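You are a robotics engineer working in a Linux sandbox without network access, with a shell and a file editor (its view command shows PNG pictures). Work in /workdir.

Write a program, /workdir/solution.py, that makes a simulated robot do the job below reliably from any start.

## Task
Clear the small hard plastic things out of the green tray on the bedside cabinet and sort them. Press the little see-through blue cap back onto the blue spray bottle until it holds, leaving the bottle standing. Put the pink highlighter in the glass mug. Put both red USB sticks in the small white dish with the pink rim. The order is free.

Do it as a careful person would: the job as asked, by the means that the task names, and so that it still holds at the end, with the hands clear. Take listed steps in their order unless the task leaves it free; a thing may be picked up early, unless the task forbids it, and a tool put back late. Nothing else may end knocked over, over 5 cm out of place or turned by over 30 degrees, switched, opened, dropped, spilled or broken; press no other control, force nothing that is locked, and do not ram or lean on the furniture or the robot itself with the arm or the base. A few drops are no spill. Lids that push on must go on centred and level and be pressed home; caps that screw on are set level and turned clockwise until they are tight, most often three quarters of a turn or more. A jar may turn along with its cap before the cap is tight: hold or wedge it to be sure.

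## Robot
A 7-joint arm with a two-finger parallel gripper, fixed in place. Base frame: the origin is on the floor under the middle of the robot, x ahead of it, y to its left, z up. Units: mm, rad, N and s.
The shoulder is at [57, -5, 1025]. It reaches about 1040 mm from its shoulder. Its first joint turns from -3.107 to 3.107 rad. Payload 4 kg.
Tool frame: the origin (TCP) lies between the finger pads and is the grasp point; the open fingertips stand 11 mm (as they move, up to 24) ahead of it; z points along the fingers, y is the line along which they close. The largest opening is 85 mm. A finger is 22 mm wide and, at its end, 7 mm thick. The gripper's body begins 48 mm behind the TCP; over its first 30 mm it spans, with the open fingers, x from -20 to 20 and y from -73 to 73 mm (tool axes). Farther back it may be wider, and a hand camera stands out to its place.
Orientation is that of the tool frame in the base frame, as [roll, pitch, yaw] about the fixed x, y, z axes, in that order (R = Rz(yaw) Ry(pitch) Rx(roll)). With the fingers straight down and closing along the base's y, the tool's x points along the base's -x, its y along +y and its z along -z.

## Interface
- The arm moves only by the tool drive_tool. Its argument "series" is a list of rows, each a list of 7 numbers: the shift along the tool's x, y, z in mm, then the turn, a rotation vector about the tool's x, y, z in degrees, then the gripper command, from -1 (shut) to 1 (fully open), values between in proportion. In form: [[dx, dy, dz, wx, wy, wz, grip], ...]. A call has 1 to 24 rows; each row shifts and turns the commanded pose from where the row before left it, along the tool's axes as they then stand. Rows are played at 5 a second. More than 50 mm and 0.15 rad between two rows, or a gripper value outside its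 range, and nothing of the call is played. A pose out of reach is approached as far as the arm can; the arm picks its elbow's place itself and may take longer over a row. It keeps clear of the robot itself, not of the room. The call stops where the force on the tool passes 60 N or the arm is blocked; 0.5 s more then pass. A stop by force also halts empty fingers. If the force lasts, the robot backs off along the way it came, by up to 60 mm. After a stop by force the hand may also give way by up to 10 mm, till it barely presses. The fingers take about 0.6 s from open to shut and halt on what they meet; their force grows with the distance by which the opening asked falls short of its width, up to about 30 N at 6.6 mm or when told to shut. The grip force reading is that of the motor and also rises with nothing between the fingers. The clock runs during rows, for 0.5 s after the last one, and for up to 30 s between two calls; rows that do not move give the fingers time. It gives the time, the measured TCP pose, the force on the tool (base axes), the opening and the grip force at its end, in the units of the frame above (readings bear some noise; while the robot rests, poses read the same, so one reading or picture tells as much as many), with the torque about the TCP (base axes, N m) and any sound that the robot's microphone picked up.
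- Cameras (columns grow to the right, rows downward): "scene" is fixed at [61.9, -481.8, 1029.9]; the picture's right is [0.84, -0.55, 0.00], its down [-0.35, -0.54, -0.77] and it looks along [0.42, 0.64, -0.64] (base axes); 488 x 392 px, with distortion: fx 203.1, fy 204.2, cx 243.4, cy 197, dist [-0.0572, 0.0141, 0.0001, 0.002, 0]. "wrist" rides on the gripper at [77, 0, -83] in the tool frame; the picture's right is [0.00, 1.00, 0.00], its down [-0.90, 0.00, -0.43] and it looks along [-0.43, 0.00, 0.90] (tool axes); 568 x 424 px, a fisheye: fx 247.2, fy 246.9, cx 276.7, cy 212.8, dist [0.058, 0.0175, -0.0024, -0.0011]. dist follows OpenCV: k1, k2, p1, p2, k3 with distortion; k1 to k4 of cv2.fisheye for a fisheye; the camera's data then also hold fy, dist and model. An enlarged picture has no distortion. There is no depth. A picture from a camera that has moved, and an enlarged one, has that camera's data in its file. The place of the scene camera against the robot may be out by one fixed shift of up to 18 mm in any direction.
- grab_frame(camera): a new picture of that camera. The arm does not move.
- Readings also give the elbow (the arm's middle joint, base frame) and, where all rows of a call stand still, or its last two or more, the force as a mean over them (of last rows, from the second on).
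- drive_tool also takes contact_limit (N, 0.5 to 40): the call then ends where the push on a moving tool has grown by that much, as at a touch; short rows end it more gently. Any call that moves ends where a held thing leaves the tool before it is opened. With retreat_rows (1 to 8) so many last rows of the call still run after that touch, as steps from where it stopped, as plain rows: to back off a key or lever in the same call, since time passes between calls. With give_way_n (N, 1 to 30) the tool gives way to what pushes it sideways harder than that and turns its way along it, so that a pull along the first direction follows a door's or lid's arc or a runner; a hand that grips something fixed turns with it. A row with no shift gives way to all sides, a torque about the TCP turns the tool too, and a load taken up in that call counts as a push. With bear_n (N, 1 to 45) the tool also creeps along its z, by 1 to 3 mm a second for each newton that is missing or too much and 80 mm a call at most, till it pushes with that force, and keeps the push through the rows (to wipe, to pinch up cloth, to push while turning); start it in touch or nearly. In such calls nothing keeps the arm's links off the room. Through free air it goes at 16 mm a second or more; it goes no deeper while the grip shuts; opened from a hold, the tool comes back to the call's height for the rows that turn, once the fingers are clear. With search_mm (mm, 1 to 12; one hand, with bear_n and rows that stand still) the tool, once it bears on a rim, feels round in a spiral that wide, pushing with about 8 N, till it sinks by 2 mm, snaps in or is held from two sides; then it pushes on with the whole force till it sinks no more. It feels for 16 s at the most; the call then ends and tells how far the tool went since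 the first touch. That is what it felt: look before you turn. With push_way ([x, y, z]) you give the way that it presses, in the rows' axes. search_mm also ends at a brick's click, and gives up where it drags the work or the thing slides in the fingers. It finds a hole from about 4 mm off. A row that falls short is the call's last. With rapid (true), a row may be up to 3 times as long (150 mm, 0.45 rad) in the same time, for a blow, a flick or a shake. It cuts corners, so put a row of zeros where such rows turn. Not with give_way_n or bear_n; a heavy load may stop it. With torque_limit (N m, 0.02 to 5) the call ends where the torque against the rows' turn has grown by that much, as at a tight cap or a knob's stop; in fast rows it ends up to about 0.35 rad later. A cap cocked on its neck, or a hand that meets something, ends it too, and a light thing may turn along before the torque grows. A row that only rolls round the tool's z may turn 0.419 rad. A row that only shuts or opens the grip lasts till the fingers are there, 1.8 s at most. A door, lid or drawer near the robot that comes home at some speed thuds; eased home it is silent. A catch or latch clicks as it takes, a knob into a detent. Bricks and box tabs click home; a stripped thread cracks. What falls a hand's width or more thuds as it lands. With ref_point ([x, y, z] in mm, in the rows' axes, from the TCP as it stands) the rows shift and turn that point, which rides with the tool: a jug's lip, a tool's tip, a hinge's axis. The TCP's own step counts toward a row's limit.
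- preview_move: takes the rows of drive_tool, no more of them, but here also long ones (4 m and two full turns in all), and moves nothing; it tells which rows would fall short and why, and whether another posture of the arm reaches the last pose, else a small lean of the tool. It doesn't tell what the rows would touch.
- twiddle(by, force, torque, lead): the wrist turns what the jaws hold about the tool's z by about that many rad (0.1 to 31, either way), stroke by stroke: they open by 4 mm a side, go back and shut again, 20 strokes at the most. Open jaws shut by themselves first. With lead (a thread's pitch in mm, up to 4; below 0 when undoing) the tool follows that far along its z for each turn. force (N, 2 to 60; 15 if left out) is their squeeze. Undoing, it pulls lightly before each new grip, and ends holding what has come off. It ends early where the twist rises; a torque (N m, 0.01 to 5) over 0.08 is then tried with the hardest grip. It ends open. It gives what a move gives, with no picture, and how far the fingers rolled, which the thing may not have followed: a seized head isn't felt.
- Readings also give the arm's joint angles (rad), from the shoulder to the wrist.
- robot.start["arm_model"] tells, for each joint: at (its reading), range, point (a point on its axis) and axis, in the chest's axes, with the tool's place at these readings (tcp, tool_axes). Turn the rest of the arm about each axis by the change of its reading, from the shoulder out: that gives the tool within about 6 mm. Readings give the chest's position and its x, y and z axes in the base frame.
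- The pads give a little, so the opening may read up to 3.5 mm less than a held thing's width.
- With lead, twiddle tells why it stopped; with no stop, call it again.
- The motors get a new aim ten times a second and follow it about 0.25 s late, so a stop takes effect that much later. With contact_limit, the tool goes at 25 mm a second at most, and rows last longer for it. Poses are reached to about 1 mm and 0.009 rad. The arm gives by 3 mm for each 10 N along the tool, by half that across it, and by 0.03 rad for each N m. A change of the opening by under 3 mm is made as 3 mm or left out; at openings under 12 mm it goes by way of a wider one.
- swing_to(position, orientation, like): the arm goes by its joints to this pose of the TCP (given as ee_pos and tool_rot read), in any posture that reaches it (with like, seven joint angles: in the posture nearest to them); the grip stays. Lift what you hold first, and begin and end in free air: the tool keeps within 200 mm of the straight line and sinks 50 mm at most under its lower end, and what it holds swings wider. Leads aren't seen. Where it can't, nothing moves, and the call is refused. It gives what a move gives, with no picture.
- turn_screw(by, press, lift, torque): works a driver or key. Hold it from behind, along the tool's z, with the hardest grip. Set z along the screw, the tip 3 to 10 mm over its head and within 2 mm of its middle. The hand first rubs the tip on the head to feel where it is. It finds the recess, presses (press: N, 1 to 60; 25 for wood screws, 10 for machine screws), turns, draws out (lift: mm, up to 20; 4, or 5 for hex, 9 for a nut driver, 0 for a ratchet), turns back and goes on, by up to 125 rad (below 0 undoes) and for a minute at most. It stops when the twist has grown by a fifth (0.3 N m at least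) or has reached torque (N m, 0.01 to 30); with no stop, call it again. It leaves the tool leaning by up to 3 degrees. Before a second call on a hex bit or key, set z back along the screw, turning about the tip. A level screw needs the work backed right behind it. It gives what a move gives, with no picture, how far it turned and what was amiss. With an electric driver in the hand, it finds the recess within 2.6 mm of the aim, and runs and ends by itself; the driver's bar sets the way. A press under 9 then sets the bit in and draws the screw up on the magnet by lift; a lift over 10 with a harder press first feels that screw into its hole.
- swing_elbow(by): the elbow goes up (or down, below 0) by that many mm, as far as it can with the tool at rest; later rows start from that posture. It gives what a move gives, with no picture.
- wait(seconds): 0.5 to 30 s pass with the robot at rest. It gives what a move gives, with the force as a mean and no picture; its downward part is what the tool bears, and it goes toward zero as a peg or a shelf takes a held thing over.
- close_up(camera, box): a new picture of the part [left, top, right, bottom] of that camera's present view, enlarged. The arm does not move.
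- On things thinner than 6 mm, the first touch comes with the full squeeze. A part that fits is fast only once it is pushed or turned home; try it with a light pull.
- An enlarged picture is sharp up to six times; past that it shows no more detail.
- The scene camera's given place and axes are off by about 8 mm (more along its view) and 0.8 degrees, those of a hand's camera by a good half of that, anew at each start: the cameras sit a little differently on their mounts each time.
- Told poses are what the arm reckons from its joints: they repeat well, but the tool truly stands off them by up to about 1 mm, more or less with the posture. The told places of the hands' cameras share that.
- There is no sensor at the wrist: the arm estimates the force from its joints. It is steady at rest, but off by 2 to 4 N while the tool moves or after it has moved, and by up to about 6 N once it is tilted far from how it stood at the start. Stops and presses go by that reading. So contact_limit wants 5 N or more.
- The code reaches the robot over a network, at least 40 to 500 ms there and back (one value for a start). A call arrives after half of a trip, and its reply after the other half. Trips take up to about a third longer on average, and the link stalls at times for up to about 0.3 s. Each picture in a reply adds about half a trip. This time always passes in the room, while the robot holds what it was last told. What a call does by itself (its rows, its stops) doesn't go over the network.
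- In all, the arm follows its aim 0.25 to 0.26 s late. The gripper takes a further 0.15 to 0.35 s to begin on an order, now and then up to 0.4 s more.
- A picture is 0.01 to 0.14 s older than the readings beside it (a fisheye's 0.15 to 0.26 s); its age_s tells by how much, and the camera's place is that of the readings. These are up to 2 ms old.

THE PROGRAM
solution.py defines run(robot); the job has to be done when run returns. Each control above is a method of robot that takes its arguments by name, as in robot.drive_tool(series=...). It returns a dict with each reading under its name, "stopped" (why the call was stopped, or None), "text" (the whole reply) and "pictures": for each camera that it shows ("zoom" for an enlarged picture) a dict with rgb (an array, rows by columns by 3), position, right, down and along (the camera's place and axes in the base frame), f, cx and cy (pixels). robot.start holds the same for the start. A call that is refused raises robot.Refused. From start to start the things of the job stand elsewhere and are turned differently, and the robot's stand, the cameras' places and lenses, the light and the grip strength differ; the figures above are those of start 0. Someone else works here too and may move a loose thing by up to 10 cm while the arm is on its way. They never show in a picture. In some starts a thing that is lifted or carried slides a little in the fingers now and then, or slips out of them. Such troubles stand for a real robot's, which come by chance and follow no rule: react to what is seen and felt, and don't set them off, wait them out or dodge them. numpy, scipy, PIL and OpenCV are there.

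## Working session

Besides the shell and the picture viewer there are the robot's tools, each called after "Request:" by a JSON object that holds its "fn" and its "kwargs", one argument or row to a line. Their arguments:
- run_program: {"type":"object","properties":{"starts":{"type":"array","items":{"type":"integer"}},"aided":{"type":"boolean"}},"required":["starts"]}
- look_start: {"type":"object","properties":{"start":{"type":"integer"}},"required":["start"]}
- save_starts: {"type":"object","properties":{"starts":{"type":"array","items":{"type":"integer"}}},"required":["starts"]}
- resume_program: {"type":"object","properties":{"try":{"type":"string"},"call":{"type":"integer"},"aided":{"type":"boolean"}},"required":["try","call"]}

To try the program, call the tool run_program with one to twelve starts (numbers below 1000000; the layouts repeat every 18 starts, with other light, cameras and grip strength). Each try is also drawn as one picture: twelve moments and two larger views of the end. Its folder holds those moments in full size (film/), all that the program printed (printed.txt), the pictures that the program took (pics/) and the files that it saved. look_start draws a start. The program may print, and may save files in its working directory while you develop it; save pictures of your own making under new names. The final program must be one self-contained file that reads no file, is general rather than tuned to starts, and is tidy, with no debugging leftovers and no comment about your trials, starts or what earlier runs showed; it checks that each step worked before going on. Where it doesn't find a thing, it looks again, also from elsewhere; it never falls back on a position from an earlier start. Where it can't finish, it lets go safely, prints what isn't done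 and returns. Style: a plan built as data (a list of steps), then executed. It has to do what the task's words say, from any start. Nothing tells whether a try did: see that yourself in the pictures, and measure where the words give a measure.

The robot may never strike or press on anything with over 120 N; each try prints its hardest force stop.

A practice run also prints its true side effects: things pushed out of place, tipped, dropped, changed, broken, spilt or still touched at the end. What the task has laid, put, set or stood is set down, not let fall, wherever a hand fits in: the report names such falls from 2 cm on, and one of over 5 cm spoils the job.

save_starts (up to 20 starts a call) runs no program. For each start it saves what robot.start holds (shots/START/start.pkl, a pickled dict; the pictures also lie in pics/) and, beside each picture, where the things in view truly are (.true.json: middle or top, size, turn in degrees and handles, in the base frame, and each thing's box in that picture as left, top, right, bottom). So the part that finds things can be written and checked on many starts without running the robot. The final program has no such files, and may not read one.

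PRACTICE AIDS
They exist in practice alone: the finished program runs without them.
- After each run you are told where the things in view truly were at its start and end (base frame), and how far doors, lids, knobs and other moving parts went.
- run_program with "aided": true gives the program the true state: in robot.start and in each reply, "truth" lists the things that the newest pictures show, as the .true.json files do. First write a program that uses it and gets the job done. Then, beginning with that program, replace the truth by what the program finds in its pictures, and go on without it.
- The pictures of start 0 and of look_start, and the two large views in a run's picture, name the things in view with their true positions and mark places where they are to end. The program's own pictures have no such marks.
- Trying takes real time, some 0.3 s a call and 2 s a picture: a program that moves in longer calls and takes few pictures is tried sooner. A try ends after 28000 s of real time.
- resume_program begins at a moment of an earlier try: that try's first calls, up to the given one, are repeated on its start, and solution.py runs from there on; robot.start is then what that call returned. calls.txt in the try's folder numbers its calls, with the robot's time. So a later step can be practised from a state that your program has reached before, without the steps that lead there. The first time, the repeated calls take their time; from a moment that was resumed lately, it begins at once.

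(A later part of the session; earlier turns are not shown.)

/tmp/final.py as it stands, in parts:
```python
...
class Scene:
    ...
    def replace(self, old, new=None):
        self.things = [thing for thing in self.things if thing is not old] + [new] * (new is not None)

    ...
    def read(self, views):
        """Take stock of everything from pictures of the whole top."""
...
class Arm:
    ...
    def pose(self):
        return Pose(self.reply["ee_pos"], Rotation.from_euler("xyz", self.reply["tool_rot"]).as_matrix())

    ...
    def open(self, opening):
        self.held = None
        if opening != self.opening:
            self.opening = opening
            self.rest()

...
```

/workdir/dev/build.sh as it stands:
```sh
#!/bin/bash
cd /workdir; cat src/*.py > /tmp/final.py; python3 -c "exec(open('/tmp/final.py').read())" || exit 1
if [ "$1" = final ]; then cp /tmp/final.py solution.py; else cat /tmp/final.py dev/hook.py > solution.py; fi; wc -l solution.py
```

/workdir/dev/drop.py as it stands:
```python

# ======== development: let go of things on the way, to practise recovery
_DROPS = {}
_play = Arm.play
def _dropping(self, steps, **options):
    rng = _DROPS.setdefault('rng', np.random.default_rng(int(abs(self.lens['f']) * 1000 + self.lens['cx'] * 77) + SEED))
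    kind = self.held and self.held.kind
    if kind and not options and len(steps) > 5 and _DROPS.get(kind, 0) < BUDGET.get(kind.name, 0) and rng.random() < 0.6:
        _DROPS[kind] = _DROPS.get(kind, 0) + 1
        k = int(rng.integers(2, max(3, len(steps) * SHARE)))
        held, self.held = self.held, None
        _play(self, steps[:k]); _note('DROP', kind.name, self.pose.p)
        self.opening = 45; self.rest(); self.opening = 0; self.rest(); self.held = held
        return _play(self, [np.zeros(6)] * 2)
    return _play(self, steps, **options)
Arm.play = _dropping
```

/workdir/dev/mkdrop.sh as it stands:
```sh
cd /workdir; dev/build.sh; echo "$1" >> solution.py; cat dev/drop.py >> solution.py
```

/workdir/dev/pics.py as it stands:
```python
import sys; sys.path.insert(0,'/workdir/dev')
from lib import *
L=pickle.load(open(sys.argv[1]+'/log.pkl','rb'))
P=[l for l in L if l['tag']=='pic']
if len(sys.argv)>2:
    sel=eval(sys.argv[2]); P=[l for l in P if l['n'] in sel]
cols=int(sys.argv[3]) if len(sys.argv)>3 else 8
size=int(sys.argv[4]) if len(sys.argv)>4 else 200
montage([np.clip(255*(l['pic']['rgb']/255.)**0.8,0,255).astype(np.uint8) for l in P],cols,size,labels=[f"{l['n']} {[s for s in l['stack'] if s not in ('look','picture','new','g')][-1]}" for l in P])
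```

Request:
{"fn": "run_program", "kwargs": {
  "starts": [21,25,26,27,28,29],
  "aided": true
}}

```text
start 21: the program ran to its end; ended at 365 s after 211 calls; force stops 0; side effects: blue spray/cap tipped; blue spray/cap on the floor; picture: runs/022_start21/film.png
truly, at the start (base frame, mm): blue spray bottle middle [710.0, 280.0, 555.0], turned 55.0 degrees; highlighter middle [697.0, -60.0, 484.0], turned -45.0 degrees; glass mug middle [763.0, 211.0, 516.0], turned 45.0 degrees; usb stick middle [693.0, -99.0, 480.0], turned -45.0 degrees; trinket dish middle [528.0, 124.0, 484.0], turned 157.0 degrees; usb stick middle [720.0, -44.0, 480.0], turned -45.0 degrees; small tray middle [714.0, -78.0, 484.0], turned -45.0 degrees; spray cap middle [753.0, -117.0, 489.0], turned -45.0 degrees; blue spray button middle [710.0, 280.0, 650.0], slid to -0.0 (shut 0.0, open 5.0)
truly, at the end (base frame, mm): blue spray bottle middle [710.0, 280.0, 555.0], turned 55.0 degrees; highlighter middle [759.0, 209.0, 536.0], turned -136.0 degrees; glass mug middle [763.0, 211.0, 516.0], turned 45.0 degrees; usb stick middle [537.0, 132.0, 484.0], turned -47.0 degrees; trinket dish middle [528.0, 124.0, 484.0], turned 157.0 degrees; usb stick middle [522.0, 111.0, 486.0], turned -34.0 degrees; blue spray button middle [710.0, 280.0, 650.0], slid to -0.0 (shut 0.0, open 5.0); lotion pump middle [673.0, 321.0, 613.0], slid to -0.0 (shut 0.0, open 6.0); lotion pump bottle middle [674.0, 320.0, 537.0], turned -115.0 degrees; bedside charger middle [629.0, 274.0, 485.0], turned -155.0 degrees; bedside wide usb plug middle [648.0, 233.0, 486.0], turned -155.0 degrees; hair tie crimp middle [843.0, 102.0, 532.0], turned -44.0 degrees; bedside charging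 cable middle [717.0, 90.0, 474.0]; hair tie middle [857.0, 88.0, 532.0]; wipes lid middle [878.0, 69.0, 528.0], turned to -0.0 degrees (shut 0.0, open 150.0); clipper lever middle [807.0, 51.0, 480.0], turned to -0.0 degrees (shut 0.0, open 40.0)
truly, parts that move: blue spray button slides from 0 (shut) to 5 (open) mm: -0 at the start, -0 to -0 on the way, -0 at the end; lotion pump slides from 0 (shut) to 6 (open) mm: -0 at the start, -0 to -0 on the way, -0 at the end; clipper lever turns from 0 (shut) to 40 (open) degrees: -0 at the start, -0 to -0 on the way, -0 at the end; wipes lid turns from 0 (shut) to 150 (open) degrees: -0 at the start, -0 to -0 on the way, -0 at the end; upper inner bedside drawer slides from 0 (shut) to 226 (open) mm: 0 at the start, 0 to 0 on the way, 0 at the end; bedside socket switch turns from -5 (shut) to 5 (open) degrees: 5 at the start, 5 to 5 on the way, 5 at the end
Setback: the cap slipped out of the fingers.
Not achieved: the cap is fast on the standing bottle.

start 25: the program ran to its end; ended at 411 s after 218 calls; force stops 0; side effects: none; picture: runs/022_start25/film.png
truly, at the start (base frame, mm): blue spray bottle middle [674.0, 245.0, 555.0], turned 55.0 degrees; highlighter middle [661.0, -95.0, 484.0], turned -45.0 degrees; glass mug middle [727.0, 176.0, 516.0], turned 45.0 degrees; usb stick middle [658.0, -134.0, 480.0], turned -45.0 degrees; trinket dish middle [489.0, 77.0, 484.0], turned 111.0 degrees; usb stick middle [685.0, -79.0, 480.0], turned -45.0 degrees
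truly, at the end (base frame, mm): blue spray bottle middle [674.0, 245.0, 555.0], turned 55.0 degrees; highlighter middle [725.0, 174.0, 536.0], turned -136.0 degrees; glass mug middle [727.0, 176.0, 516.0], turned 45.0 degrees; usb stick middle [484.0, 62.0, 487.0], turned -25.0 degrees; trinket dish middle [489.0, 77.0, 484.0], turned 112.0 degrees; usb stick middle [499.0, 86.0, 486.0], turned -42.0 degrees; blue spray button middle [674.0, 245.0, 650.0], slid to -0.0 (shut 0.0, open 5.0); spray cap middle [654.0, 266.0, 609.0], turned -31.0 degrees; lotion pump middle [638.0, 286.0, 613.0], slid to -0.0 (shut 0.0, open 6.0); lotion pump bottle middle [638.0, 285.0, 537.0], turned -115.0 degrees; bedside charger middle [593.0, 239.0, 485.0], turned -155.0 degrees; bedside wide usb plug middle [612.0, 198.0, 486.0], turned -155.0 degrees; hair tie crimp middle [808.0, 67.0, 532.0], turned -44.0 degrees; bedside charging cable middle [682.0, 55.0, 474.0]; hair tie middle [822.0, 53.0, 532.0]; wipes lid middle [843.0, 34.0, 528.0], turned to -0.0 degrees (shut 0.0, open 150.0)
truly, parts that move: blue spray button slides from 0 (shut) to 5 (open) mm: -0 at the start, -0 to -0 on the way, -0 at the end; lotion pump slides from 0 (shut) to 6 (open) mm: -0 at the start, -0 to -0 on the way, -0 at the end; clipper lever turns from 0 (shut) to 40 (open) degrees: -0 at the start, -0 to -0 on the way, -0 at the end; wipes lid turns from 0 (shut) to 150 (open) degrees: -0 at the start, -0 to -0 on the way, -0 at the end; upper inner bedside drawer slides from 0 (shut) to 226 (open) mm: 0 at the start, 0 to 0 on the way, 0 at the end; bedside socket switch turns from -5 (shut) to 5 (open) degrees: 5 at the start, 5 to 5 on the way, 5 at the end
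Setback: the USB stick is no longer where it was.
Setback: the cap slipped out of the fingers.
Not achieved: the cap is fast on the standing bottle.

start 26: the program ran to its end; ended at 532 s after 250 calls; force stops 0; side effects: blue spray/cap tipped; picture: runs/022_start26/film.png
truly, at the start (base frame, mm): blue spray bottle middle [639.0, 209.0, 555.0], turned 55.0 degrees; highlighter middle [626.0, -131.0, 484.0], turned -45.0 degrees; glass mug middle [692.0, 140.0, 516.0], turned 45.0 degrees; usb stick middle [622.0, -170.0, 480.0], turned -45.0 degrees; trinket dish middle [437.0, 59.0, 484.0], turned -9.0 degrees; usb stick middle [649.0, -115.0, 480.0], turned -45.0 degrees; small tray middle [643.0, -148.0, 484.0], turned -45.0 degrees; spray cap middle [682.0, -187.0, 489.0], turned -45.0 degrees; bedside charging cable middle [647.0, 19.0, 474.0]; bedside phone plug middle [715.0, -97.0, 475.0], turned 45.0 degrees; blue spray button middle [639.0, 209.0, 650.0], slid to -0.0 (shut 0.0, open 5.0); clipper lever middle [736.0, -19.0, 480.0], turned to -0.0 degrees (shut 0.0, open 40.0); nail clipper middle [737.0, -20.0, 476.0], turned -42.0 degrees; bedside wide usb plug middle [577.0, 162.0, 486.0], turned -155.0 degrees; hair tie middle [786.0, 18.0, 532.0]; lotion pump middle [602.0, 250.0, 613.0], slid to -0.0 (shut 0.0, open 6.0)
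truly, at the end (base frame, mm): blue spray bottle middle [639.0, 209.0, 555.0], turned 55.0 degrees; highlighter middle [687.0, 128.0, 533.0], turned -140.0 degrees; glass mug middle [692.0, 140.0, 516.0], turned 45.0 degrees; usb stick middle [444.0, 67.0, 484.0], turned -46.0 degrees; trinket dish middle [436.0, 60.0, 484.0], turned -10.0 degrees; usb stick middle [427.0, 49.0, 486.0], turned -46.0 degrees; blue spray button middle [639.0, 209.0, 650.0], slid to -0.0 (shut 0.0, open 5.0); lotion pump middle [602.0, 250.0, 613.0], slid to -0.0 (shut 0.0, open 6.0); lotion pump bottle middle [603.0, 250.0, 537.0], turned -115.0 degrees; bedside charger middle [558.0, 203.0, 485.0], turned -155.0 degrees; bedside wide usb plug middle [577.0, 162.0, 486.0], turned -155.0 degrees; spray cap middle [666.0, 137.0, 490.0], turned -50.0 degrees; hair tie crimp middle [772.0, 31.0, 532.0], turned -44.0 degrees; bedside charging cable middle [647.0, 19.0, 474.0]; hair tie middle [786.0, 18.0, 532.0]; wipes lid middle [808.0, -1.0, 528.0], turned to -0.0 degrees (shut 0.0, open 150.0)
truly, parts that move: blue spray button slides from 0 (shut) to 5 (open) mm: -0 at the start, -0 to -0 on the way, -0 at the end; clipper lever turns from 0 (shut) to 40 (open) degrees: -0 at the start, -0 to -0 on the way, -0 at the end; lotion pump slides from 0 (shut) to 6 (open) mm: -0 at the start, -0 to -0 on the way, -0 at the end; bedside socket switch turns from -5 (shut) to 5 (open) degrees: 5 at the start, 5 to 5 on the way, 5 at the end; wipes lid turns from 0 (shut) to 150 (open) degrees: -0 at the start, -0 to -0 on the way, -0 at the end; upper inner bedside drawer slides from 0 (shut) to 226 (open) mm: 0 at the start, 0 to 0 on the way, 0 at the end
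Setback: the USB stick is no longer where it was.
The USB stick lies too tight to be grasped and is slid aside.
Setback: the cap slipped out of the fingers.
Not achieved: the cap is fast on the standing bottle.

start 27: the program ran to its end; ended at 284 s after 178 calls; force stops 0; side effects: blue spray/cap tipped; blue spray/cap on the floor; picture: runs/022_start27/film.png
truly, at the start (base frame, mm): blue spray bottle middle [556.0, 168.0, 555.0], turned -44.0 degrees; highlighter middle [732.0, -95.0, 484.0], turned -45.0 degrees; glass mug middle [798.0, 176.0, 516.0], turned 45.0 degrees; usb stick middle [728.0, -134.0, 480.0], turned -45.0 degrees; trinket dish middle [593.0, 7.0, 484.0], turned -153.0 degrees; usb stick middle [755.0, -79.0, 480.0], turned -45.0 degrees; blue spray button middle [556.0, 168.0, 650.0], slid to -0.0 (shut 0.0, open 5.0); small tray middle [750.0, -113.0, 484.0], turned -45.0 degrees; spray cap middle [788.0, -152.0, 489.0], turned -45.0 degrees; bedside charging cable middle [753.0, 55.0, 474.0]; bedside phone plug middle [822.0, -62.0, 475.0], turned 45.0 degrees; hair tie middle [893.0, 53.0, 532.0]; clipper lever middle [842.0, 16.0, 480.0], turned to -0.0 degrees (shut 0.0, open 40.0); nail clipper middle [843.0, 16.0, 476.0], turned -42.0 degrees; lotion pump middle [709.0, 285.0, 613.0], slid to -0.0 (shut 0.0, open 6.0); wipes lid middle [914.0, 34.0, 528.0], turned to -0.0 degrees (shut 0.0, open 150.0)
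truly, at the end (base frame, mm): blue spray bottle middle [556.0, 168.0, 555.0], turned -44.0 degrees; highlighter middle [794.0, 173.0, 536.0], turned -136.0 degrees; glass mug middle [798.0, 176.0, 516.0], turned 45.0 degrees; usb stick middle [603.0, 14.0, 484.0], turned -56.0 degrees; trinket dish middle [593.0, 8.0, 484.0], turned -153.0 degrees; usb stick middle [585.0, -2.0, 484.0], turned -43.0 degrees; blue spray button middle [556.0, 168.0, 650.0], slid to -0.0 (shut 0.0, open 5.0); lotion pump middle [709.0, 285.0, 613.0], slid to -0.0 (shut 0.0, open 6.0); bedside charger middle [664.0, 239.0, 485.0], turned -155.0 degrees; lotion pump bottle middle [709.0, 285.0, 537.0], turned -115.0 degrees; bedside wide usb plug middle [683.0, 197.0, 486.0], turned -155.0 degrees; bedside charging cable middle [753.0, 55.0, 474.0]; nail clipper middle [843.0, 16.0, 476.0], turned -42.0 degrees; clipper lever middle [842.0, 16.0, 480.0], turned to -0.0 degrees (shut 0.0, open 40.0); hair tie middle [893.0, 53.0, 532.0]; small tray middle [750.0, -113.0, 484.0], turned -45.0 degrees
truly, parts that move: blue spray button slides from 0 (shut) to 5 (open) mm: -0 at the start, -0 to -0 on the way, -0 at the end; clipper lever turns from 0 (shut) to 40 (open) degrees: -0 at the start, -0 to -0 on the way, -0 at the end; lotion pump slides from 0 (shut) to 6 (open) mm: -0 at the start, -0 to -0 on the way, -0 at the end; wipes lid turns from 0 (shut) to 150 (open) degrees: -0 at the start, -0 to -0 on the way, -0 at the end; upper inner bedside drawer slides from 0 (shut) to 226 (open) mm: 0 at the start, 0 to 0 on the way, 0 at the end; bedside socket switch turns from -5 (shut) to 5 (open) degrees: 5 at the start, 5 to 5 on the way, 5 at the end
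Setback: the cap slipped out of the fingers.
Not achieved: the cap is fast on the standing bottle.

start 28: the program ran to its end; ended at 411 s after 207 calls; force stops 0; side effects: blue spray/cap tipped; picture: runs/022_start28/film.png
truly, at the start (base frame, mm): blue spray bottle middle [639.0, 210.0, 555.0], turned 55.0 degrees; highlighter middle [626.0, -131.0, 484.0], turned -45.0 degrees; glass mug middle [685.0, 120.0, 516.0], turned 135.0 degrees; usb stick middle [622.0, -169.0, 480.0], turned -45.0 degrees; trinket dish middle [465.0, 14.0, 484.0], turned 32.0 degrees; usb stick middle [649.0, -114.0, 480.0], turned -45.0 degrees; small tray middle [644.0, -148.0, 484.0], turned -45.0 degrees; spray cap middle [682.0, -187.0, 489.0], turned -45.0 degrees
truly, at the end (base frame, mm): blue spray bottle middle [639.0, 210.0, 555.0], turned 55.0 degrees; highlighter middle [708.0, 116.0, 536.0], turned -135.0 degrees; glass mug middle [685.0, 119.0, 516.0], turned 135.0 degrees; usb stick middle [456.0, 2.0, 487.0], turned -46.0 degrees; trinket dish middle [465.0, 14.0, 484.0], turned 33.0 degrees; usb stick middle [474.0, 22.0, 484.0], turned -49.0 degrees; blue spray button middle [639.0, 210.0, 650.0], slid to -0.0 (shut 0.0, open 5.0); hair tie middle [786.0, 18.0, 532.0]; wipes lid middle [808.0, -1.0, 528.0], turned to -0.0 degrees (shut 0.0, open 150.0); clipper lever middle [736.0, -19.0, 480.0], turned to -0.0 degrees (shut 0.0, open 40.0); bedside charging cable middle [647.0, 19.0, 474.0]; nail clipper middle [737.0, -20.0, 476.0], turned -42.0 degrees; bedside phone plug middle [715.0, -97.0, 475.0], turned 45.0 degrees; wet wipes pack middle [808.0, 0.0, 499.0], turned -43.0 degrees; small tray middle [644.0, -148.0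, 484.0], turned -45.0 degrees; lotion pump middle [602.0, 250.0, 613.0], slid to -0.0 (shut 0.0, open 6.0)
truly, parts that move: blue spray button slides from 0 (shut) to 5 (open) mm: -0 at the start, -0 to -0 on the way, -0 at the end; lotion pump slides from 0 (shut) to 6 (open) mm: -0 at the start, -0 to -0 on the way, -0 at the end; clipper lever turns from 0 (shut) to 40 (open) degrees: -0 at the start, -0 to -0 on the way, -0 at the end; wipes lid turns from 0 (shut) to 150 (open) degrees: -0 at the start, -0 to -0 on the way, -0 at the end; upper inner bedside drawer slides from 0 (shut) to 226 (open) mm: 0 at the start, 0 to 0 on the way, 0 at the end
Setback: the cap slipped out of the fingers.
Setback: there is no room for the hand at the cap.
Setback: there is no room for the hand at the cap.
Setback: there is no room for the hand at the cap.
Setback: there is no room for the hand at the cap.
Setback: there is no room for the hand at the cap.
Setback: there is no room for the hand at the cap.
Setback: there is no room for the hand at the cap.
Setback: there is no room for the hand at the cap.
Setback: there is no room for the hand at the cap.
Setback: there is no room for the hand at the cap.
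Setback: there is no room for the hand at the cap.
Not achieved: the cap is fast on the standing bottle.

start 29: the program ran to its end; ended at 288 s after 176 calls; force stops 0; side effects: none; picture: runs/022_start29/film.png
truly, at the start (base frame, mm): blue spray bottle middle [710.0, 280.0, 555.0], turned 55.0 degrees; highlighter middle [697.0, -60.0, 484.0], turned -45.0 degrees; glass mug middle [763.0, 211.0, 516.0], turned 45.0 degrees; usb stick middle [693.0, -99.0, 480.0], turned -45.0 degrees; trinket dish middle [544.0, 50.0, 484.0], turned 45.0 degrees; usb stick middle [720.0, -44.0, 480.0], turned -45.0 degrees; small tray middle [714.0, -77.0, 484.0], turned -45.0 degrees
truly, at the end (base frame, mm): blue spray bottle middle [710.0, 280.0, 555.0], turned 55.0 degrees; highlighter middle [760.0, 209.0, 537.0], turned -138.0 degrees; glass mug middle [763.0, 211.0, 516.0], turned 45.0 degrees; usb stick middle [559.0, 57.0, 487.0], turned -59.0 degrees; trinket dish middle [544.0, 51.0, 484.0], turned 47.0 degrees; usb stick middle [537.0, 41.0, 484.0], turned -43.0 degrees; blue spray button middle [710.0, 280.0, 650.0], slid to -0.0 (shut 0.0, open 5.0); spray cap middle [689.0, 300.0, 609.0], turned -28.0 degrees; lotion pump middle [673.0, 321.0, 613.0], slid to -0.0 (shut 0.0, open 6.0); lotion pump bottle middle [674.0, 321.0, 537.0], turned -115.0 degrees; bedside charger middle [628.0, 274.0, 485.0], turned -155.0 degrees; bedside wide usb plug middle [648.0, 233.0, 486.0], turned -155.0 degrees; hair tie crimp middle [843.0, 102.0, 532.0], turned -44.0 degrees; bedside charging cable middle [717.0, 90.0, 474.0]; hair tie middle [857.0, 89.0, 532.0]; wipes lid middle [878.0, 70.0, 528.0], turned to -0.0 degrees (shut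 0.0, open 150.0)
truly, parts that move: blue spray button slides from 0 (shut) to 5 (open) mm: -0 at the start, -0 to -0 on the way, -0 at the end; lotion pump slides from 0 (shut) to 6 (open) mm: -0 at the start, -0 to -0 on the way, -0 at the end; clipper lever turns from 0 (shut) to 40 (open) degrees: -0 at the start, -0 to -0 on the way, -0 at the end; wipes lid turns from 0 (shut) to 150 (open) degrees: -0 at the start, -0 to -0 on the way, -0 at the end; upper inner bedside drawer slides from 0 (shut) to 226 (open) mm: 0 at the start, 0 to 0 on the way, 0 at the end; lower inner bedside drawer slides from 0 (shut) to 226 (open) mm: 0 at the start, 0 to 0 on the way, 0 at the end; bedside socket switch turns from -5 (shut) to 5 (open) degrees: 5 at the start, 5 to 5 on the way, 5 at the end
Setback: the cap slipped out of the fingers.
Not achieved: the cap is fast on the standing bottle.
```

```bash
cd /workdir && grep -h -A0 "DROP" runs/022*/notes.txt; for s in 25 26; do grep -B3 -A4 "confirm USB stick False" runs/022_start$s/notes.txt | cut -c1-220; echo; done; grep -A8 DROP runs/022_start28/notes.txt | cut -c1-220; grep -h -A2 "choose dish" runs/022*/notes.txt | grep -E "drive_tool|confirm dish" | cut -c1-150
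python3 dev/pics.py runs/022_start28 "[$(grep 'read top' runs/022_start28/notes.txt | tail -1 | sed 's/\].*//; s/\[//')]" 1 800
```

```text
[129] DROP cap [687.4 293.6 727.8]
--
[140] DROP cap [652.2 257.4 743.6]
--
[165] DROP cap [651.8 187.4 741. ]
--
[121] DROP cap [533.6 180.8 742.3]
--
[123] DROP cap [653.  186.5 727.6]
--
[122] DROP cap [687.3 294.2 726.4]
[77] choose USB stick [ 654.8 -132.   504. ] yaw 135 tilt 12 open 31 gap 4.7
[84] inspect USB stick (array([ 653. , -130. ,  481.3]), array([-0. , -1. ,  1.3]), 'yaw -45.1', [0.0, -0.0, 1.0], ['0.89', '0.99'])
[84] choose USB stick [ 658.7 -135.7  504.3] yaw 135 tilt 12 open 31 gap 4.9
[87] confirm USB stick False 0.00 [0. 0. 0.] off: ['0.01', '0.00', '0.00', '0.00', '0.01', '0.00']
[87] SETBACK pick the USB stick is no longer where it was
[96] read top 472.7 True 1 spra[ 1.5 -0.4  1.2] dish[ 1.3 -1.   0.7] mug[ 1.4 -0.1  0.7] trayNone USB [ 0.6 -0.7 -1. ] USB [ 1.2 -1.   1. ] capNone
[96] choose USB stick [686.4 -83.8 504. ] yaw -24 tilt 12 open 31 gap 10.3
[102] inspect USB stick (array([693.1, -86.9, 480.5]), array([ 0.5, -0.9,  0.5]), 'yaw -24.6', [0.0, 0.0, 1.0], ['0.99', '0.99'])

[50] choose USB stick [ 645.4 -112.6  503.6] yaw 135 tilt 12 open 31 gap 8.6
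[57] inspect USB stick (array([ 644.5, -110.1,  480. ]), array([ 0.5, -0. ,  0. ]), 'yaw -45.0', [0.0, 0.0, 1.0], ['0.99', '0.99'])
[57] choose USB stick [ 650.2 -115.8  503.1] yaw 135 tilt 12 open 31 gap 7.5
[59] confirm USB stick False 0.00 [0. 0. 0.] off: ['0.01', '0.00', '0.00', '0.00', '0.03', '0.00']
[59] SETBACK pick the USB stick is no longer where it was
[68] read top 472.2 True 0 spra[-0.5 -0.1  0.7] dish[-0.5 -1.1  0.2] mug[-0.1  0.3  0.2] trayNone USB [-0.4 -1.5  0.5] USB [ 0.  -1.2  0.5] capNone
[68] choose USB stick [ 618.1 -168.   503.6] yaw 135 tilt 12 open 31 gap 5.0
[75] inspect USB stick (array([ 617.3, -165.1,  480.9]), array([ 0.2, -0. ,  0.9]), 'yaw -45.0', [0.0, -0.0, 1.0], ['0.99', '0.99'])

[123] DROP cap [653.  186.5 727.6]
[124]     drive_tool {} None ['heard: thud'] [652.9 186.9 727.4] [ 0.2 -0.2  0.5] 45.6
[126] SETBACK in move the cap slipped out of the fingers
[126] SETBACK in inspect the cap slipped out of the fingers
[126] SETBACK press_on_bottle the cap slipped out of the fingers
[133] read top 473.4 True 2 spra[ 0.1 -0.5  1.9] dish[1.2 0.1 1.4] mug[0.3 1.4 1.4] tray[-0.3  2.6  1.9] USB [ 1.1  0.  -1.3] USB [ 1.1 -1.   1.7] capNone
[133] SETBACK in choose there is no room for the hand at the cap
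[133] SETBACK pick there is no room for the hand at the cap
[139] read top 473.4 True 2 spra[ 0.1 -0.6  1.9] dish[1.3 0.1 1.4] mug[0.6 1.3 1.4] trayNone USB [ 1.   0.2 -1.3] USB [ 1.1 -1.   1.7] cap[ 1.2 -0.7  6.4]
[76] confirm dish True 0.80 [-0.2 -0.4  0.1] off: ['0.15', '0.14', '0.11', '0.07', '0.14', '0.13']
[106] confirm dish True 0.85 [-0.3 -0.   0.6] off: ['0.10', '0.11', '0.13', '0.08', '0.12', '0.12']
[68] confirm dish True 0.86 [0.  0.3 0.7] off: ['0.18', '0.16', '0.11', '0.18', '0.14', '0.18']
[117] confirm dish True 0.86 [-0.5 -0.4  0.3] off: ['0.24', '0.18', '0.11', '0.28', '0.15', '0.23']
[88]     drive_tool {'contact_limit': 5} stopped in row 6: the force on the tool chang [] [449.3  69.3 515. ] [ 1.1 -0.4  1.7] 17.9
[89] confirm dish True 0.61 [-0.3  0.9  1. ] off: ['0.24', '0.14', '0.09', '0.13', '0.21', '0.21']
[141] confirm dish True 0.73 [-0.3  0.   1.6] off: ['0.23', '0.18', '0.11', '0.14', '0.23', '0.15']
[70] confirm dish True 0.80 [0.2 0.4 0.4] off: ['0.11', '0.13', '0.11', '0.14', '0.10', '0.06']
[98] confirm dish True 0.83 [0.3 0.3 0.8] off: ['0.11', '0.07', '0.11', '0.11', '0.06', '0.08']
[68] confirm dish True 0.83 [-0.3  0.2  0.3] off: ['0.08', '0.08', '0.09', '0.14', '0.17', '0.13']
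[99] confirm dish True 0.82 [-0.4 -0.2  0.1] off: ['0.20', '0.18', '0.11', '0.08', '0.11', '0.24']
[69] confirm dish True 0.82 [-0.6  0.4  0.3] off: ['0.15', '0.15', '0.17', '0.15', '0.12', '0.11']
[100] confirm dish True 0.79 [-0.   0.3  0.5] off: ['0.05', '0.07', '0.13', '0.20', '0.11', '0.13']
```

View /tmp/a.png

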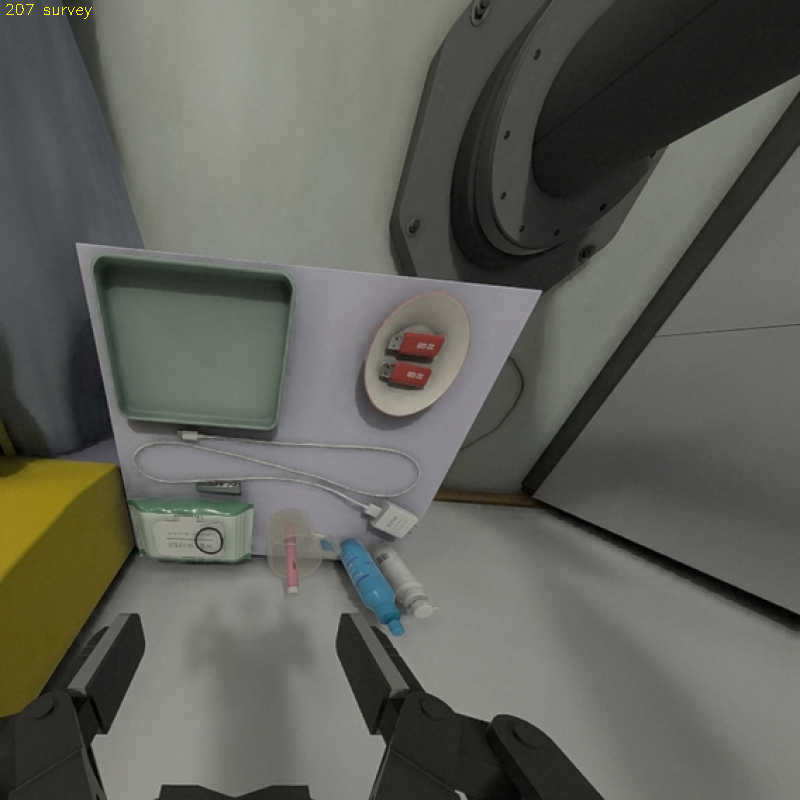

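```bash
cd /workdir && python3 - <<'E'
p='dev/drop.py'; s=open(p).read()
s=s.replace("and rng.random() < 0.6:","and (self.pose.p[2] < 530 if LIFT else rng.random() < 0.6):")
s=s.replace("k = int(rng.integers(2, max(3, len(steps) * SHARE)))","k = int(rng.integers(2, max(3, len(steps) * SHARE)))\n        if LIFT: steps = [np.array(s) * LIFT + np.append(rng.normal(0, 4, 2), [0, *rng.normal(0, 2.5, 2), 0]).clip(-5, 5) for s in steps]")
open(p,'w').write(s)
E
grep -n "len(steps) > 5" dev/drop.py; bash dev/mkdrop.sh "SEED=2; SHARE=0.9; LIFT=1.5; BUDGET={'cap':1}"
```

```text
8:    if kind and not options and len(steps) > 5 and _DROPS.get(kind, 0) < BUDGET.get(kind.name, 0) and (self.pose.p[2] < 530 if LIFT else rng.random() < 0.6):
1349 solution.py
```

Request:
{"fn": "run_program", "kwargs": {
  "starts": [21,27,30,31,32,33],
  "aided": true
}}

```text
start 21: the program ran to its end; ended at 356 s after 195 calls; force stops 0; side effects: none; picture: runs/023_start21/film.png
truly, at the start (base frame, mm): blue spray bottle middle [710.0, 280.0, 555.0], turned 55.0 degrees; highlighter middle [697.0, -60.0, 484.0], turned -45.0 degrees; glass mug middle [763.0, 211.0, 516.0], turned 45.0 degrees; usb stick middle [693.0, -99.0, 480.0], turned -45.0 degrees; trinket dish middle [528.0, 124.0, 484.0], turned 157.0 degrees; usb stick middle [720.0, -44.0, 480.0], turned -45.0 degrees; small tray middle [714.0, -78.0, 484.0], turned -45.0 degrees; spray cap middle [753.0, -117.0, 489.0], turned -45.0 degrees; blue spray button middle [710.0, 280.0, 650.0], slid to -0.0 (shut 0.0, open 5.0)
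truly, at the end (base frame, mm): blue spray bottle middle [714.0, 283.0, 555.0], turned 54.0 degrees; highlighter middle [759.0, 208.0, 536.0], turned -133.0 degrees; glass mug middle [763.0, 211.0, 516.0], turned 45.0 degrees; usb stick middle [537.0, 132.0, 484.0], turned -44.0 degrees; trinket dish middle [528.0, 124.0, 484.0], turned 157.0 degrees; usb stick middle [521.0, 109.0, 487.0], turned -32.0 degrees; spray cap middle [714.0, 283.0, 649.0], turned 44.0 degrees; blue spray button middle [714.0, 283.0, 650.0], slid to -0.0 (shut 0.0, open 5.0); lotion pump middle [673.0, 321.0, 613.0], slid to -0.0 (shut 0.0, open 6.0); lotion pump bottle middle [674.0, 320.0, 537.0], turned -115.0 degrees; bedside charger middle [629.0, 274.0, 485.0], turned -155.0 degrees; bedside wide usb plug middle [648.0, 233.0, 486.0], turned -155.0 degrees; hair tie crimp middle [843.0, 102.0, 532.0], turned -44.0 degrees; bedside charging cable middle [717.0, 90.0, 474.0]; hair tie middle [857.0, 88.0, 532.0]; wipes lid middle [878.0, 69.0, 528.0], turned to -0.0 degrees (shut 0.0, open 150.0)
truly, parts that move: blue spray button slides from 0 (shut) to 5 (open) mm: -0 at the start, -0 to -0 on the way, -0 at the end; lotion pump slides from 0 (shut) to 6 (open) mm: -0 at the start, -0 to -0 on the way, -0 at the end; clipper lever turns from 0 (shut) to 40 (open) degrees: -0 at the start, -0 to -0 on the way, -0 at the end; wipes lid turns from 0 (shut) to 150 (open) degrees: -0 at the start, -0 to -0 on the way, -0 at the end; upper inner bedside drawer slides from 0 (shut) to 226 (open) mm: 0 at the start, 0 to 0 on the way, 0 at the end
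Setback: the USB stick is no longer where it was.
Setback: the cap slipped out of the fingers.
All done.

start 27: the program ran to its end; ended at 277 s after 170 calls; force stops 0; side effects: none; picture: runs/023_start27/film.png
truly, at the start (base frame, mm): blue spray bottle middle [556.0, 168.0, 555.0], turned -44.0 degrees; highlighter middle [732.0, -95.0, 484.0], turned -45.0 degrees; glass mug middle [798.0, 176.0, 516.0], turned 45.0 degrees; usb stick middle [728.0, -134.0, 480.0], turned -45.0 degrees; trinket dish middle [593.0, 7.0, 484.0], turned -153.0 degrees; usb stick middle [755.0, -79.0, 480.0], turned -45.0 degrees; blue spray button middle [556.0, 168.0, 650.0], slid to -0.0 (shut 0.0, open 5.0); small tray middle [750.0, -113.0, 484.0], turned -45.0 degrees; spray cap middle [788.0, -152.0, 489.0], turned -45.0 degrees; bedside charging cable middle [753.0, 55.0, 474.0]; bedside phone plug middle [822.0, -62.0, 475.0], turned 45.0 degrees; hair tie middle [893.0, 53.0, 532.0]; clipper lever middle [842.0, 16.0, 480.0], turned to -0.0 degrees (shut 0.0, open 40.0); nail clipper middle [843.0, 16.0, 476.0], turned -42.0 degrees; lotion pump middle [709.0, 285.0, 613.0], slid to -0.0 (shut 0.0, open 6.0); wipes lid middle [914.0, 34.0, 528.0], turned to -0.0 degrees (shut 0.0, open 150.0)
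truly, at the end (base frame, mm): blue spray bottle middle [557.0, 167.0, 555.0], turned -45.0 degrees; highlighter middle [795.0, 173.0, 536.0], turned -135.0 degrees; glass mug middle [798.0, 176.0, 516.0], turned 45.0 degrees; usb stick middle [602.0, 13.0, 484.0], turned -58.0 degrees; trinket dish middle [591.0, 7.0, 484.0], turned -153.0 degrees; usb stick middle [583.0, -2.0, 484.0], turned -41.0 degrees; spray cap middle [557.0, 167.0, 649.0], turned 35.0 degrees; blue spray button middle [557.0, 167.0, 650.0], slid to -0.0 (shut 0.0, open 5.0); lotion pump middle [709.0, 285.0, 613.0], slid to -0.0 (shut 0.0, open 6.0); bedside charger middle [664.0, 239.0, 485.0], turned -155.0 degrees; lotion pump bottle middle [709.0, 285.0, 537.0], turned -115.0 degrees; bedside wide usb plug middle [683.0, 197.0, 486.0], turned -155.0 degrees; bedside charging cable middle [753.0, 55.0, 474.0]; nail clipper middle [843.0, 16.0, 476.0], turned -42.0 degrees; clipper lever middle [842.0, 16.0, 480.0], turned to -0.0 degrees (shut 0.0, open 40.0); hair tie middle [893.0, 53.0, 532.0]
truly, parts that move: blue spray button slides from 0 (shut) to 5 (open) mm: -0 at the start, -0 to -0 on the way, -0 at the end; clipper lever turns from 0 (shut) to 40 (open) degrees: -0 at the start, -0 to -0 on the way, -0 at the end; lotion pump slides from 0 (shut) to 6 (open) mm: -0 at the start, -0 to -0 on the way, -0 at the end; wipes lid turns from 0 (shut) to 150 (open) degrees: -0 at the start, -0 to -0 on the way, -0 at the end; upper inner bedside drawer slides from 0 (shut) to 226 (open) mm: 0 at the start, 0 to 0 on the way, 0 at the end
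Setback: the cap slipped out of the fingers.
All done.

start 30: the program ran to its end; ended at 301 s after 172 calls; force stops 0; side effects: none; picture: runs/023_start30/film.png
truly, at the start (base frame, mm): blue spray bottle middle [639.0, 280.0, 555.0], turned 55.0 degrees; highlighter middle [626.0, -60.0, 484.0], turned -45.0 degrees; glass mug middle [692.0, 211.0, 516.0], turned 45.0 degrees; usb stick middle [622.0, -99.0, 480.0], turned -45.0 degrees; trinket dish middle [463.0, 98.0, 484.0], turned -55.0 degrees; usb stick middle [649.0, -44.0, 480.0], turned -45.0 degrees; spray cap middle [682.0, -116.0, 489.0], turned -45.0 degrees
truly, at the end (base frame, mm): blue spray bottle middle [640.0, 281.0, 555.0], turned 56.0 degrees; highlighter middle [688.0, 208.0, 536.0], turned -136.0 degrees; glass mug middle [692.0, 211.0, 516.0], turned 45.0 degrees; usb stick middle [456.0, 90.0, 485.0], turned -47.0 degrees; trinket dish middle [464.0, 100.0, 484.0], turned -53.0 degrees; usb stick middle [472.0, 106.0, 484.0], turned -45.0 degrees; spray cap middle [640.0, 281.0, 649.0], turned 40.0 degrees; blue spray button middle [640.0, 281.0, 650.0], slid to -0.0 (shut 0.0, open 5.0); lotion pump middle [602.0, 321.0, 613.0], slid to -0.0 (shut 0.0, open 6.0); lotion pump bottle middle [603.0, 321.0, 537.0], turned -115.0 degrees; bedside charger middle [558.0, 274.0, 485.0], turned -155.0 degrees; bedside wide usb plug middle [577.0, 233.0, 486.0], turned -155.0 degrees; hair tie crimp middle [772.0, 102.0, 532.0], turned -44.0 degrees; bedside charging cable middle [647.0, 90.0, 474.0]; hair tie middle [786.0, 89.0, 532.0]; wipes lid middle [808.0, 70.0, 528.0], turned to -0.0 degrees (shut 0.0, open 150.0)
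truly, parts that move: blue spray button slides from 0 (shut) to 5 (open) mm: -0 at the start, -0 to -0 on the way, -0 at the end; lotion pump slides from 0 (shut) to 6 (open) mm: -0 at the start, -0 to -0 on the way, -0 at the end; clipper lever turns from 0 (shut) to 40 (open) degrees: -0 at the start, -0 to -0 on the way, -0 at the end; wipes lid turns from 0 (shut) to 150 (open) degrees: -0 at the start, -0 to -0 on the way, -0 at the end; upper inner bedside drawer slides from 0 (shut) to 226 (open) mm: 0 at the start, 0 to 0 on the way, 0 at the end
Setback: the cap slipped out of the fingers.
All done.

start 31: the program ran to its end; ended at 338 s after 195 calls; force stops 0; side effects: none; picture: runs/023_start31/film.png
truly, at the start (base frame, mm): blue spray bottle middle [674.0, 316.0, 555.0], turned 55.0 degrees; highlighter middle [661.0, -24.0, 484.0], turned -45.0 degrees; glass mug middle [727.0, 247.0, 516.0], turned 45.0 degrees; usb stick middle [658.0, -63.0, 480.0], turned -45.0 degrees; trinket dish middle [501.0, 135.0, 484.0], turned 141.0 degrees; usb stick middle [684.0, -8.0, 480.0], turned -45.0 degrees; lotion pump middle [638.0, 356.0, 613.0], slid to -0.0 (shut 0.0, open 6.0); blue spray button middle [674.0, 316.0, 650.0], slid to -0.0 (shut 0.0, open 5.0); lotion pump bottle middle [638.0, 356.0, 537.0], turned -115.0 degrees; bedside charger middle [593.0, 310.0, 485.0], turned -155.0 degrees; bedside wide usb plug middle [612.0, 268.0, 486.0], turned -155.0 degrees
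truly, at the end (base frame, mm): blue spray bottle middle [675.0, 316.0, 555.0], turned 55.0 degrees; highlighter middle [724.0, 244.0, 536.0], turned -136.0 degrees; glass mug middle [727.0, 247.0, 516.0], turned 45.0 degrees; usb stick middle [493.0, 126.0, 484.0], turned -41.0 degrees; trinket dish middle [500.0, 136.0, 484.0], turned 142.0 degrees; usb stick middle [509.0, 144.0, 484.0], turned -38.0 degrees; spray cap middle [675.0, 316.0, 649.0], turned 31.0 degrees; blue spray button middle [675.0, 316.0, 650.0], slid to -0.0 (shut 0.0, open 5.0); lotion pump middle [638.0, 356.0, 613.0], slid to -0.0 (shut 0.0, open 6.0); lotion pump bottle middle [638.0, 356.0, 537.0], turned -115.0 degrees; bedside charger middle [593.0, 310.0, 485.0], turned -155.0 degrees; bedside wide usb plug middle [612.0, 268.0, 486.0], turned -155.0 degrees; hair tie crimp middle [808.0, 137.0, 532.0], turned -44.0 degrees; bedside charging cable middle [682.0, 126.0, 474.0]; hair tie middle [822.0, 124.0, 532.0]; wipes lid middle [843.0, 105.0, 528.0], turned to -0.0 degrees (shut 0.0, open 150.0)
truly, parts that move: lotion pump slides from 0 (shut) to 6 (open) mm: -0 at the start, -0 to -0 on the way, -0 at the end; blue spray button slides from 0 (shut) to 5 (open) mm: -0 at the start, -0 to -0 on the way, -0 at the end; clipper lever turns from 0 (shut) to 40 (open) degrees: -0 at the start, -0 to -0 on the way, -0 at the end; wipes lid turns from 0 (shut) to 150 (open) degrees: -0 at the start, -0 to -0 on the way, -0 at the end; upper inner bedside drawer slides from 0 (shut) to 226 (open) mm: 0 at the start, 0 to 0 on the way, 0 at the end; lower inner bedside drawer slides from 0 (shut) to 226 (open) mm: 0 at the start, 0 to 0 on the way, 0 at the end
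Setback: the highlighter met something on its way down.
Setback: the cap slipped out of the fingers.
All done.

start 32: the program ran to its end; ended at 335 s after 180 calls; force stops 0; side effects: none; picture: runs/023_start32/film.png
truly, at the start (base frame, mm): blue spray bottle middle [675.0, 315.0, 555.0], turned 55.0 degrees; highlighter middle [661.0, -25.0, 484.0], turned -45.0 degrees; glass mug middle [727.0, 247.0, 516.0], turned 45.0 degrees; usb stick middle [658.0, -64.0, 480.0], turned -45.0 degrees; trinket dish middle [490.0, 156.0, 484.0], turned -37.0 degrees; usb stick middle [684.0, -8.0, 480.0], turned -45.0 degrees
truly, at the end (base frame, mm): blue spray bottle middle [676.0, 316.0, 555.0], turned 55.0 degrees; highlighter middle [724.0, 243.0, 536.0], turned -136.0 degrees; glass mug middle [727.0, 246.0, 516.0], turned 45.0 degrees; usb stick middle [498.0, 165.0, 484.0], turned -43.0 degrees; trinket dish middle [490.0, 157.0, 484.0], turned -35.0 degrees; usb stick middle [479.0, 145.0, 487.0], turned -48.0 degrees; spray cap middle [676.0, 316.0, 649.0], turned 6.0 degrees; blue spray button middle [676.0, 316.0, 650.0], slid to -0.0 (shut 0.0, open 5.0); lotion pump middle [638.0, 356.0, 613.0], slid to -0.0 (shut 0.0, open 6.0); lotion pump bottle middle [639.0, 356.0, 537.0], turned -115.0 degrees; bedside charger middle [593.0, 309.0, 485.0], turned -155.0 degrees; bedside wide usb plug middle [612.0, 268.0, 486.0], turned -155.0 degrees; hair tie crimp middle [808.0, 137.0, 532.0], turned -44.0 degrees; bedside charging cable middle [682.0, 125.0, 474.0]; hair tie middle [822.0, 124.0, 532.0]; wipes lid middle [843.0, 105.0, 528.0], turned to -0.0 degrees (shut 0.0, open 150.0)
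truly, parts that move: blue spray button slides from 0 (shut) to 5 (open) mm: -0 at the start, -0 to -0 on the way, -0 at the end; lotion pump slides from 0 (shut) to 6 (open) mm: -0 at the start, -0 to -0 on the way, -0 at the end; clipper lever turns from 0 (shut) to 40 (open) degrees: -0 at the start, -0 to -0 on the way, -0 at the end; wipes lid turns from 0 (shut) to 150 (open) degrees: -0 at the start, -0 to -0 on the way, -0 at the end; upper inner bedside drawer slides from 0 (shut) to 226 (open) mm: 0 at the start, 0 to 0 on the way, 0 at the end
Setback: the cap slipped out of the fingers.
All done.

start 33: the program ran to its end; ended at 349 s after 206 calls; force stops 0; side effects: none; picture: runs/023_start33/film.png
truly, at the start (base frame, mm): blue spray bottle middle [639.0, 280.0, 555.0], turned 55.0 degrees; highlighter middle [626.0, -60.0, 484.0], turned -45.0 degrees; glass mug middle [692.0, 211.0, 516.0], turned 45.0 degrees; usb stick middle [622.0, -99.0, 480.0], turned -45.0 degrees; trinket dish middle [490.0, 87.0, 484.0], turned -55.0 degrees; usb stick middle [649.0, -44.0, 480.0], turned -45.0 degrees; spray cap middle [682.0, -117.0, 489.0], turned -45.0 degrees; small tray middle [643.0, -78.0, 484.0], turned -45.0 degrees; bedside phone plug middle [715.0, -27.0, 475.0], turned 45.0 degrees; hair tie middle [786.0, 88.0, 532.0]; blue spray button middle [639.0, 280.0, 650.0], slid to -0.0 (shut 0.0, open 5.0); wipes lid middle [808.0, 69.0, 528.0], turned to -0.0 degrees (shut 0.0, open 150.0); bedside charging cable middle [647.0, 90.0, 474.0]
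truly, at the end (base frame, mm): blue spray bottle middle [638.0, 279.0, 555.0], turned 55.0 degrees; highlighter middle [689.0, 208.0, 536.0], turned -134.0 degrees; glass mug middle [692.0, 211.0, 516.0], turned 45.0 degrees; usb stick middle [480.0, 75.0, 487.0], turned -48.0 degrees; trinket dish middle [489.0, 87.0, 484.0], turned -56.0 degrees; usb stick middle [498.0, 94.0, 484.0], turned -49.0 degrees; spray cap middle [638.0, 279.0, 649.0], turned 42.0 degrees; blue spray button middle [638.0, 279.0, 650.0], slid to -0.0 (shut 0.0, open 5.0); lotion pump middle [602.0, 321.0, 613.0], slid to -0.0 (shut 0.0, open 6.0); lotion pump bottle middle [603.0, 320.0, 537.0], turned -115.0 degrees; bedside charger middle [558.0, 274.0, 485.0], turned -155.0 degrees; bedside wide usb plug middle [577.0, 233.0, 486.0], turned -155.0 degrees; hair tie crimp middle [772.0, 102.0, 532.0], turned -44.0 degrees; bedside charging cable middle [647.0, 90.0, 474.0]; hair tie middle [786.0, 88.0, 532.0]; wipes lid middle [808.0, 69.0, 528.0], turned to -0.0 degrees (shut 0.0, open 150.0)
truly, parts that move: blue spray button slides from 0 (shut) to 5 (open) mm: -0 at the start, -0 to -0 on the way, -0 at the end; wipes lid turns from 0 (shut) to 150 (open) degrees: -0 at the start, -0 to -0 on the way, -0 at the end; lotion pump slides from 0 (shut) to 6 (open) mm: -0 at the start, -0 to -0 on the way, -0 at the end; clipper lever turns from 0 (shut) to 40 (open) degrees: -0 at the start, -0 to -0 on the way, -0 at the end; upper inner bedside drawer slides from 0 (shut) to 226 (open) mm: 0 at the start, 0 to 0 on the way, 0 at the end
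Setback: the cap slipped out of the fingers.
All done.
```

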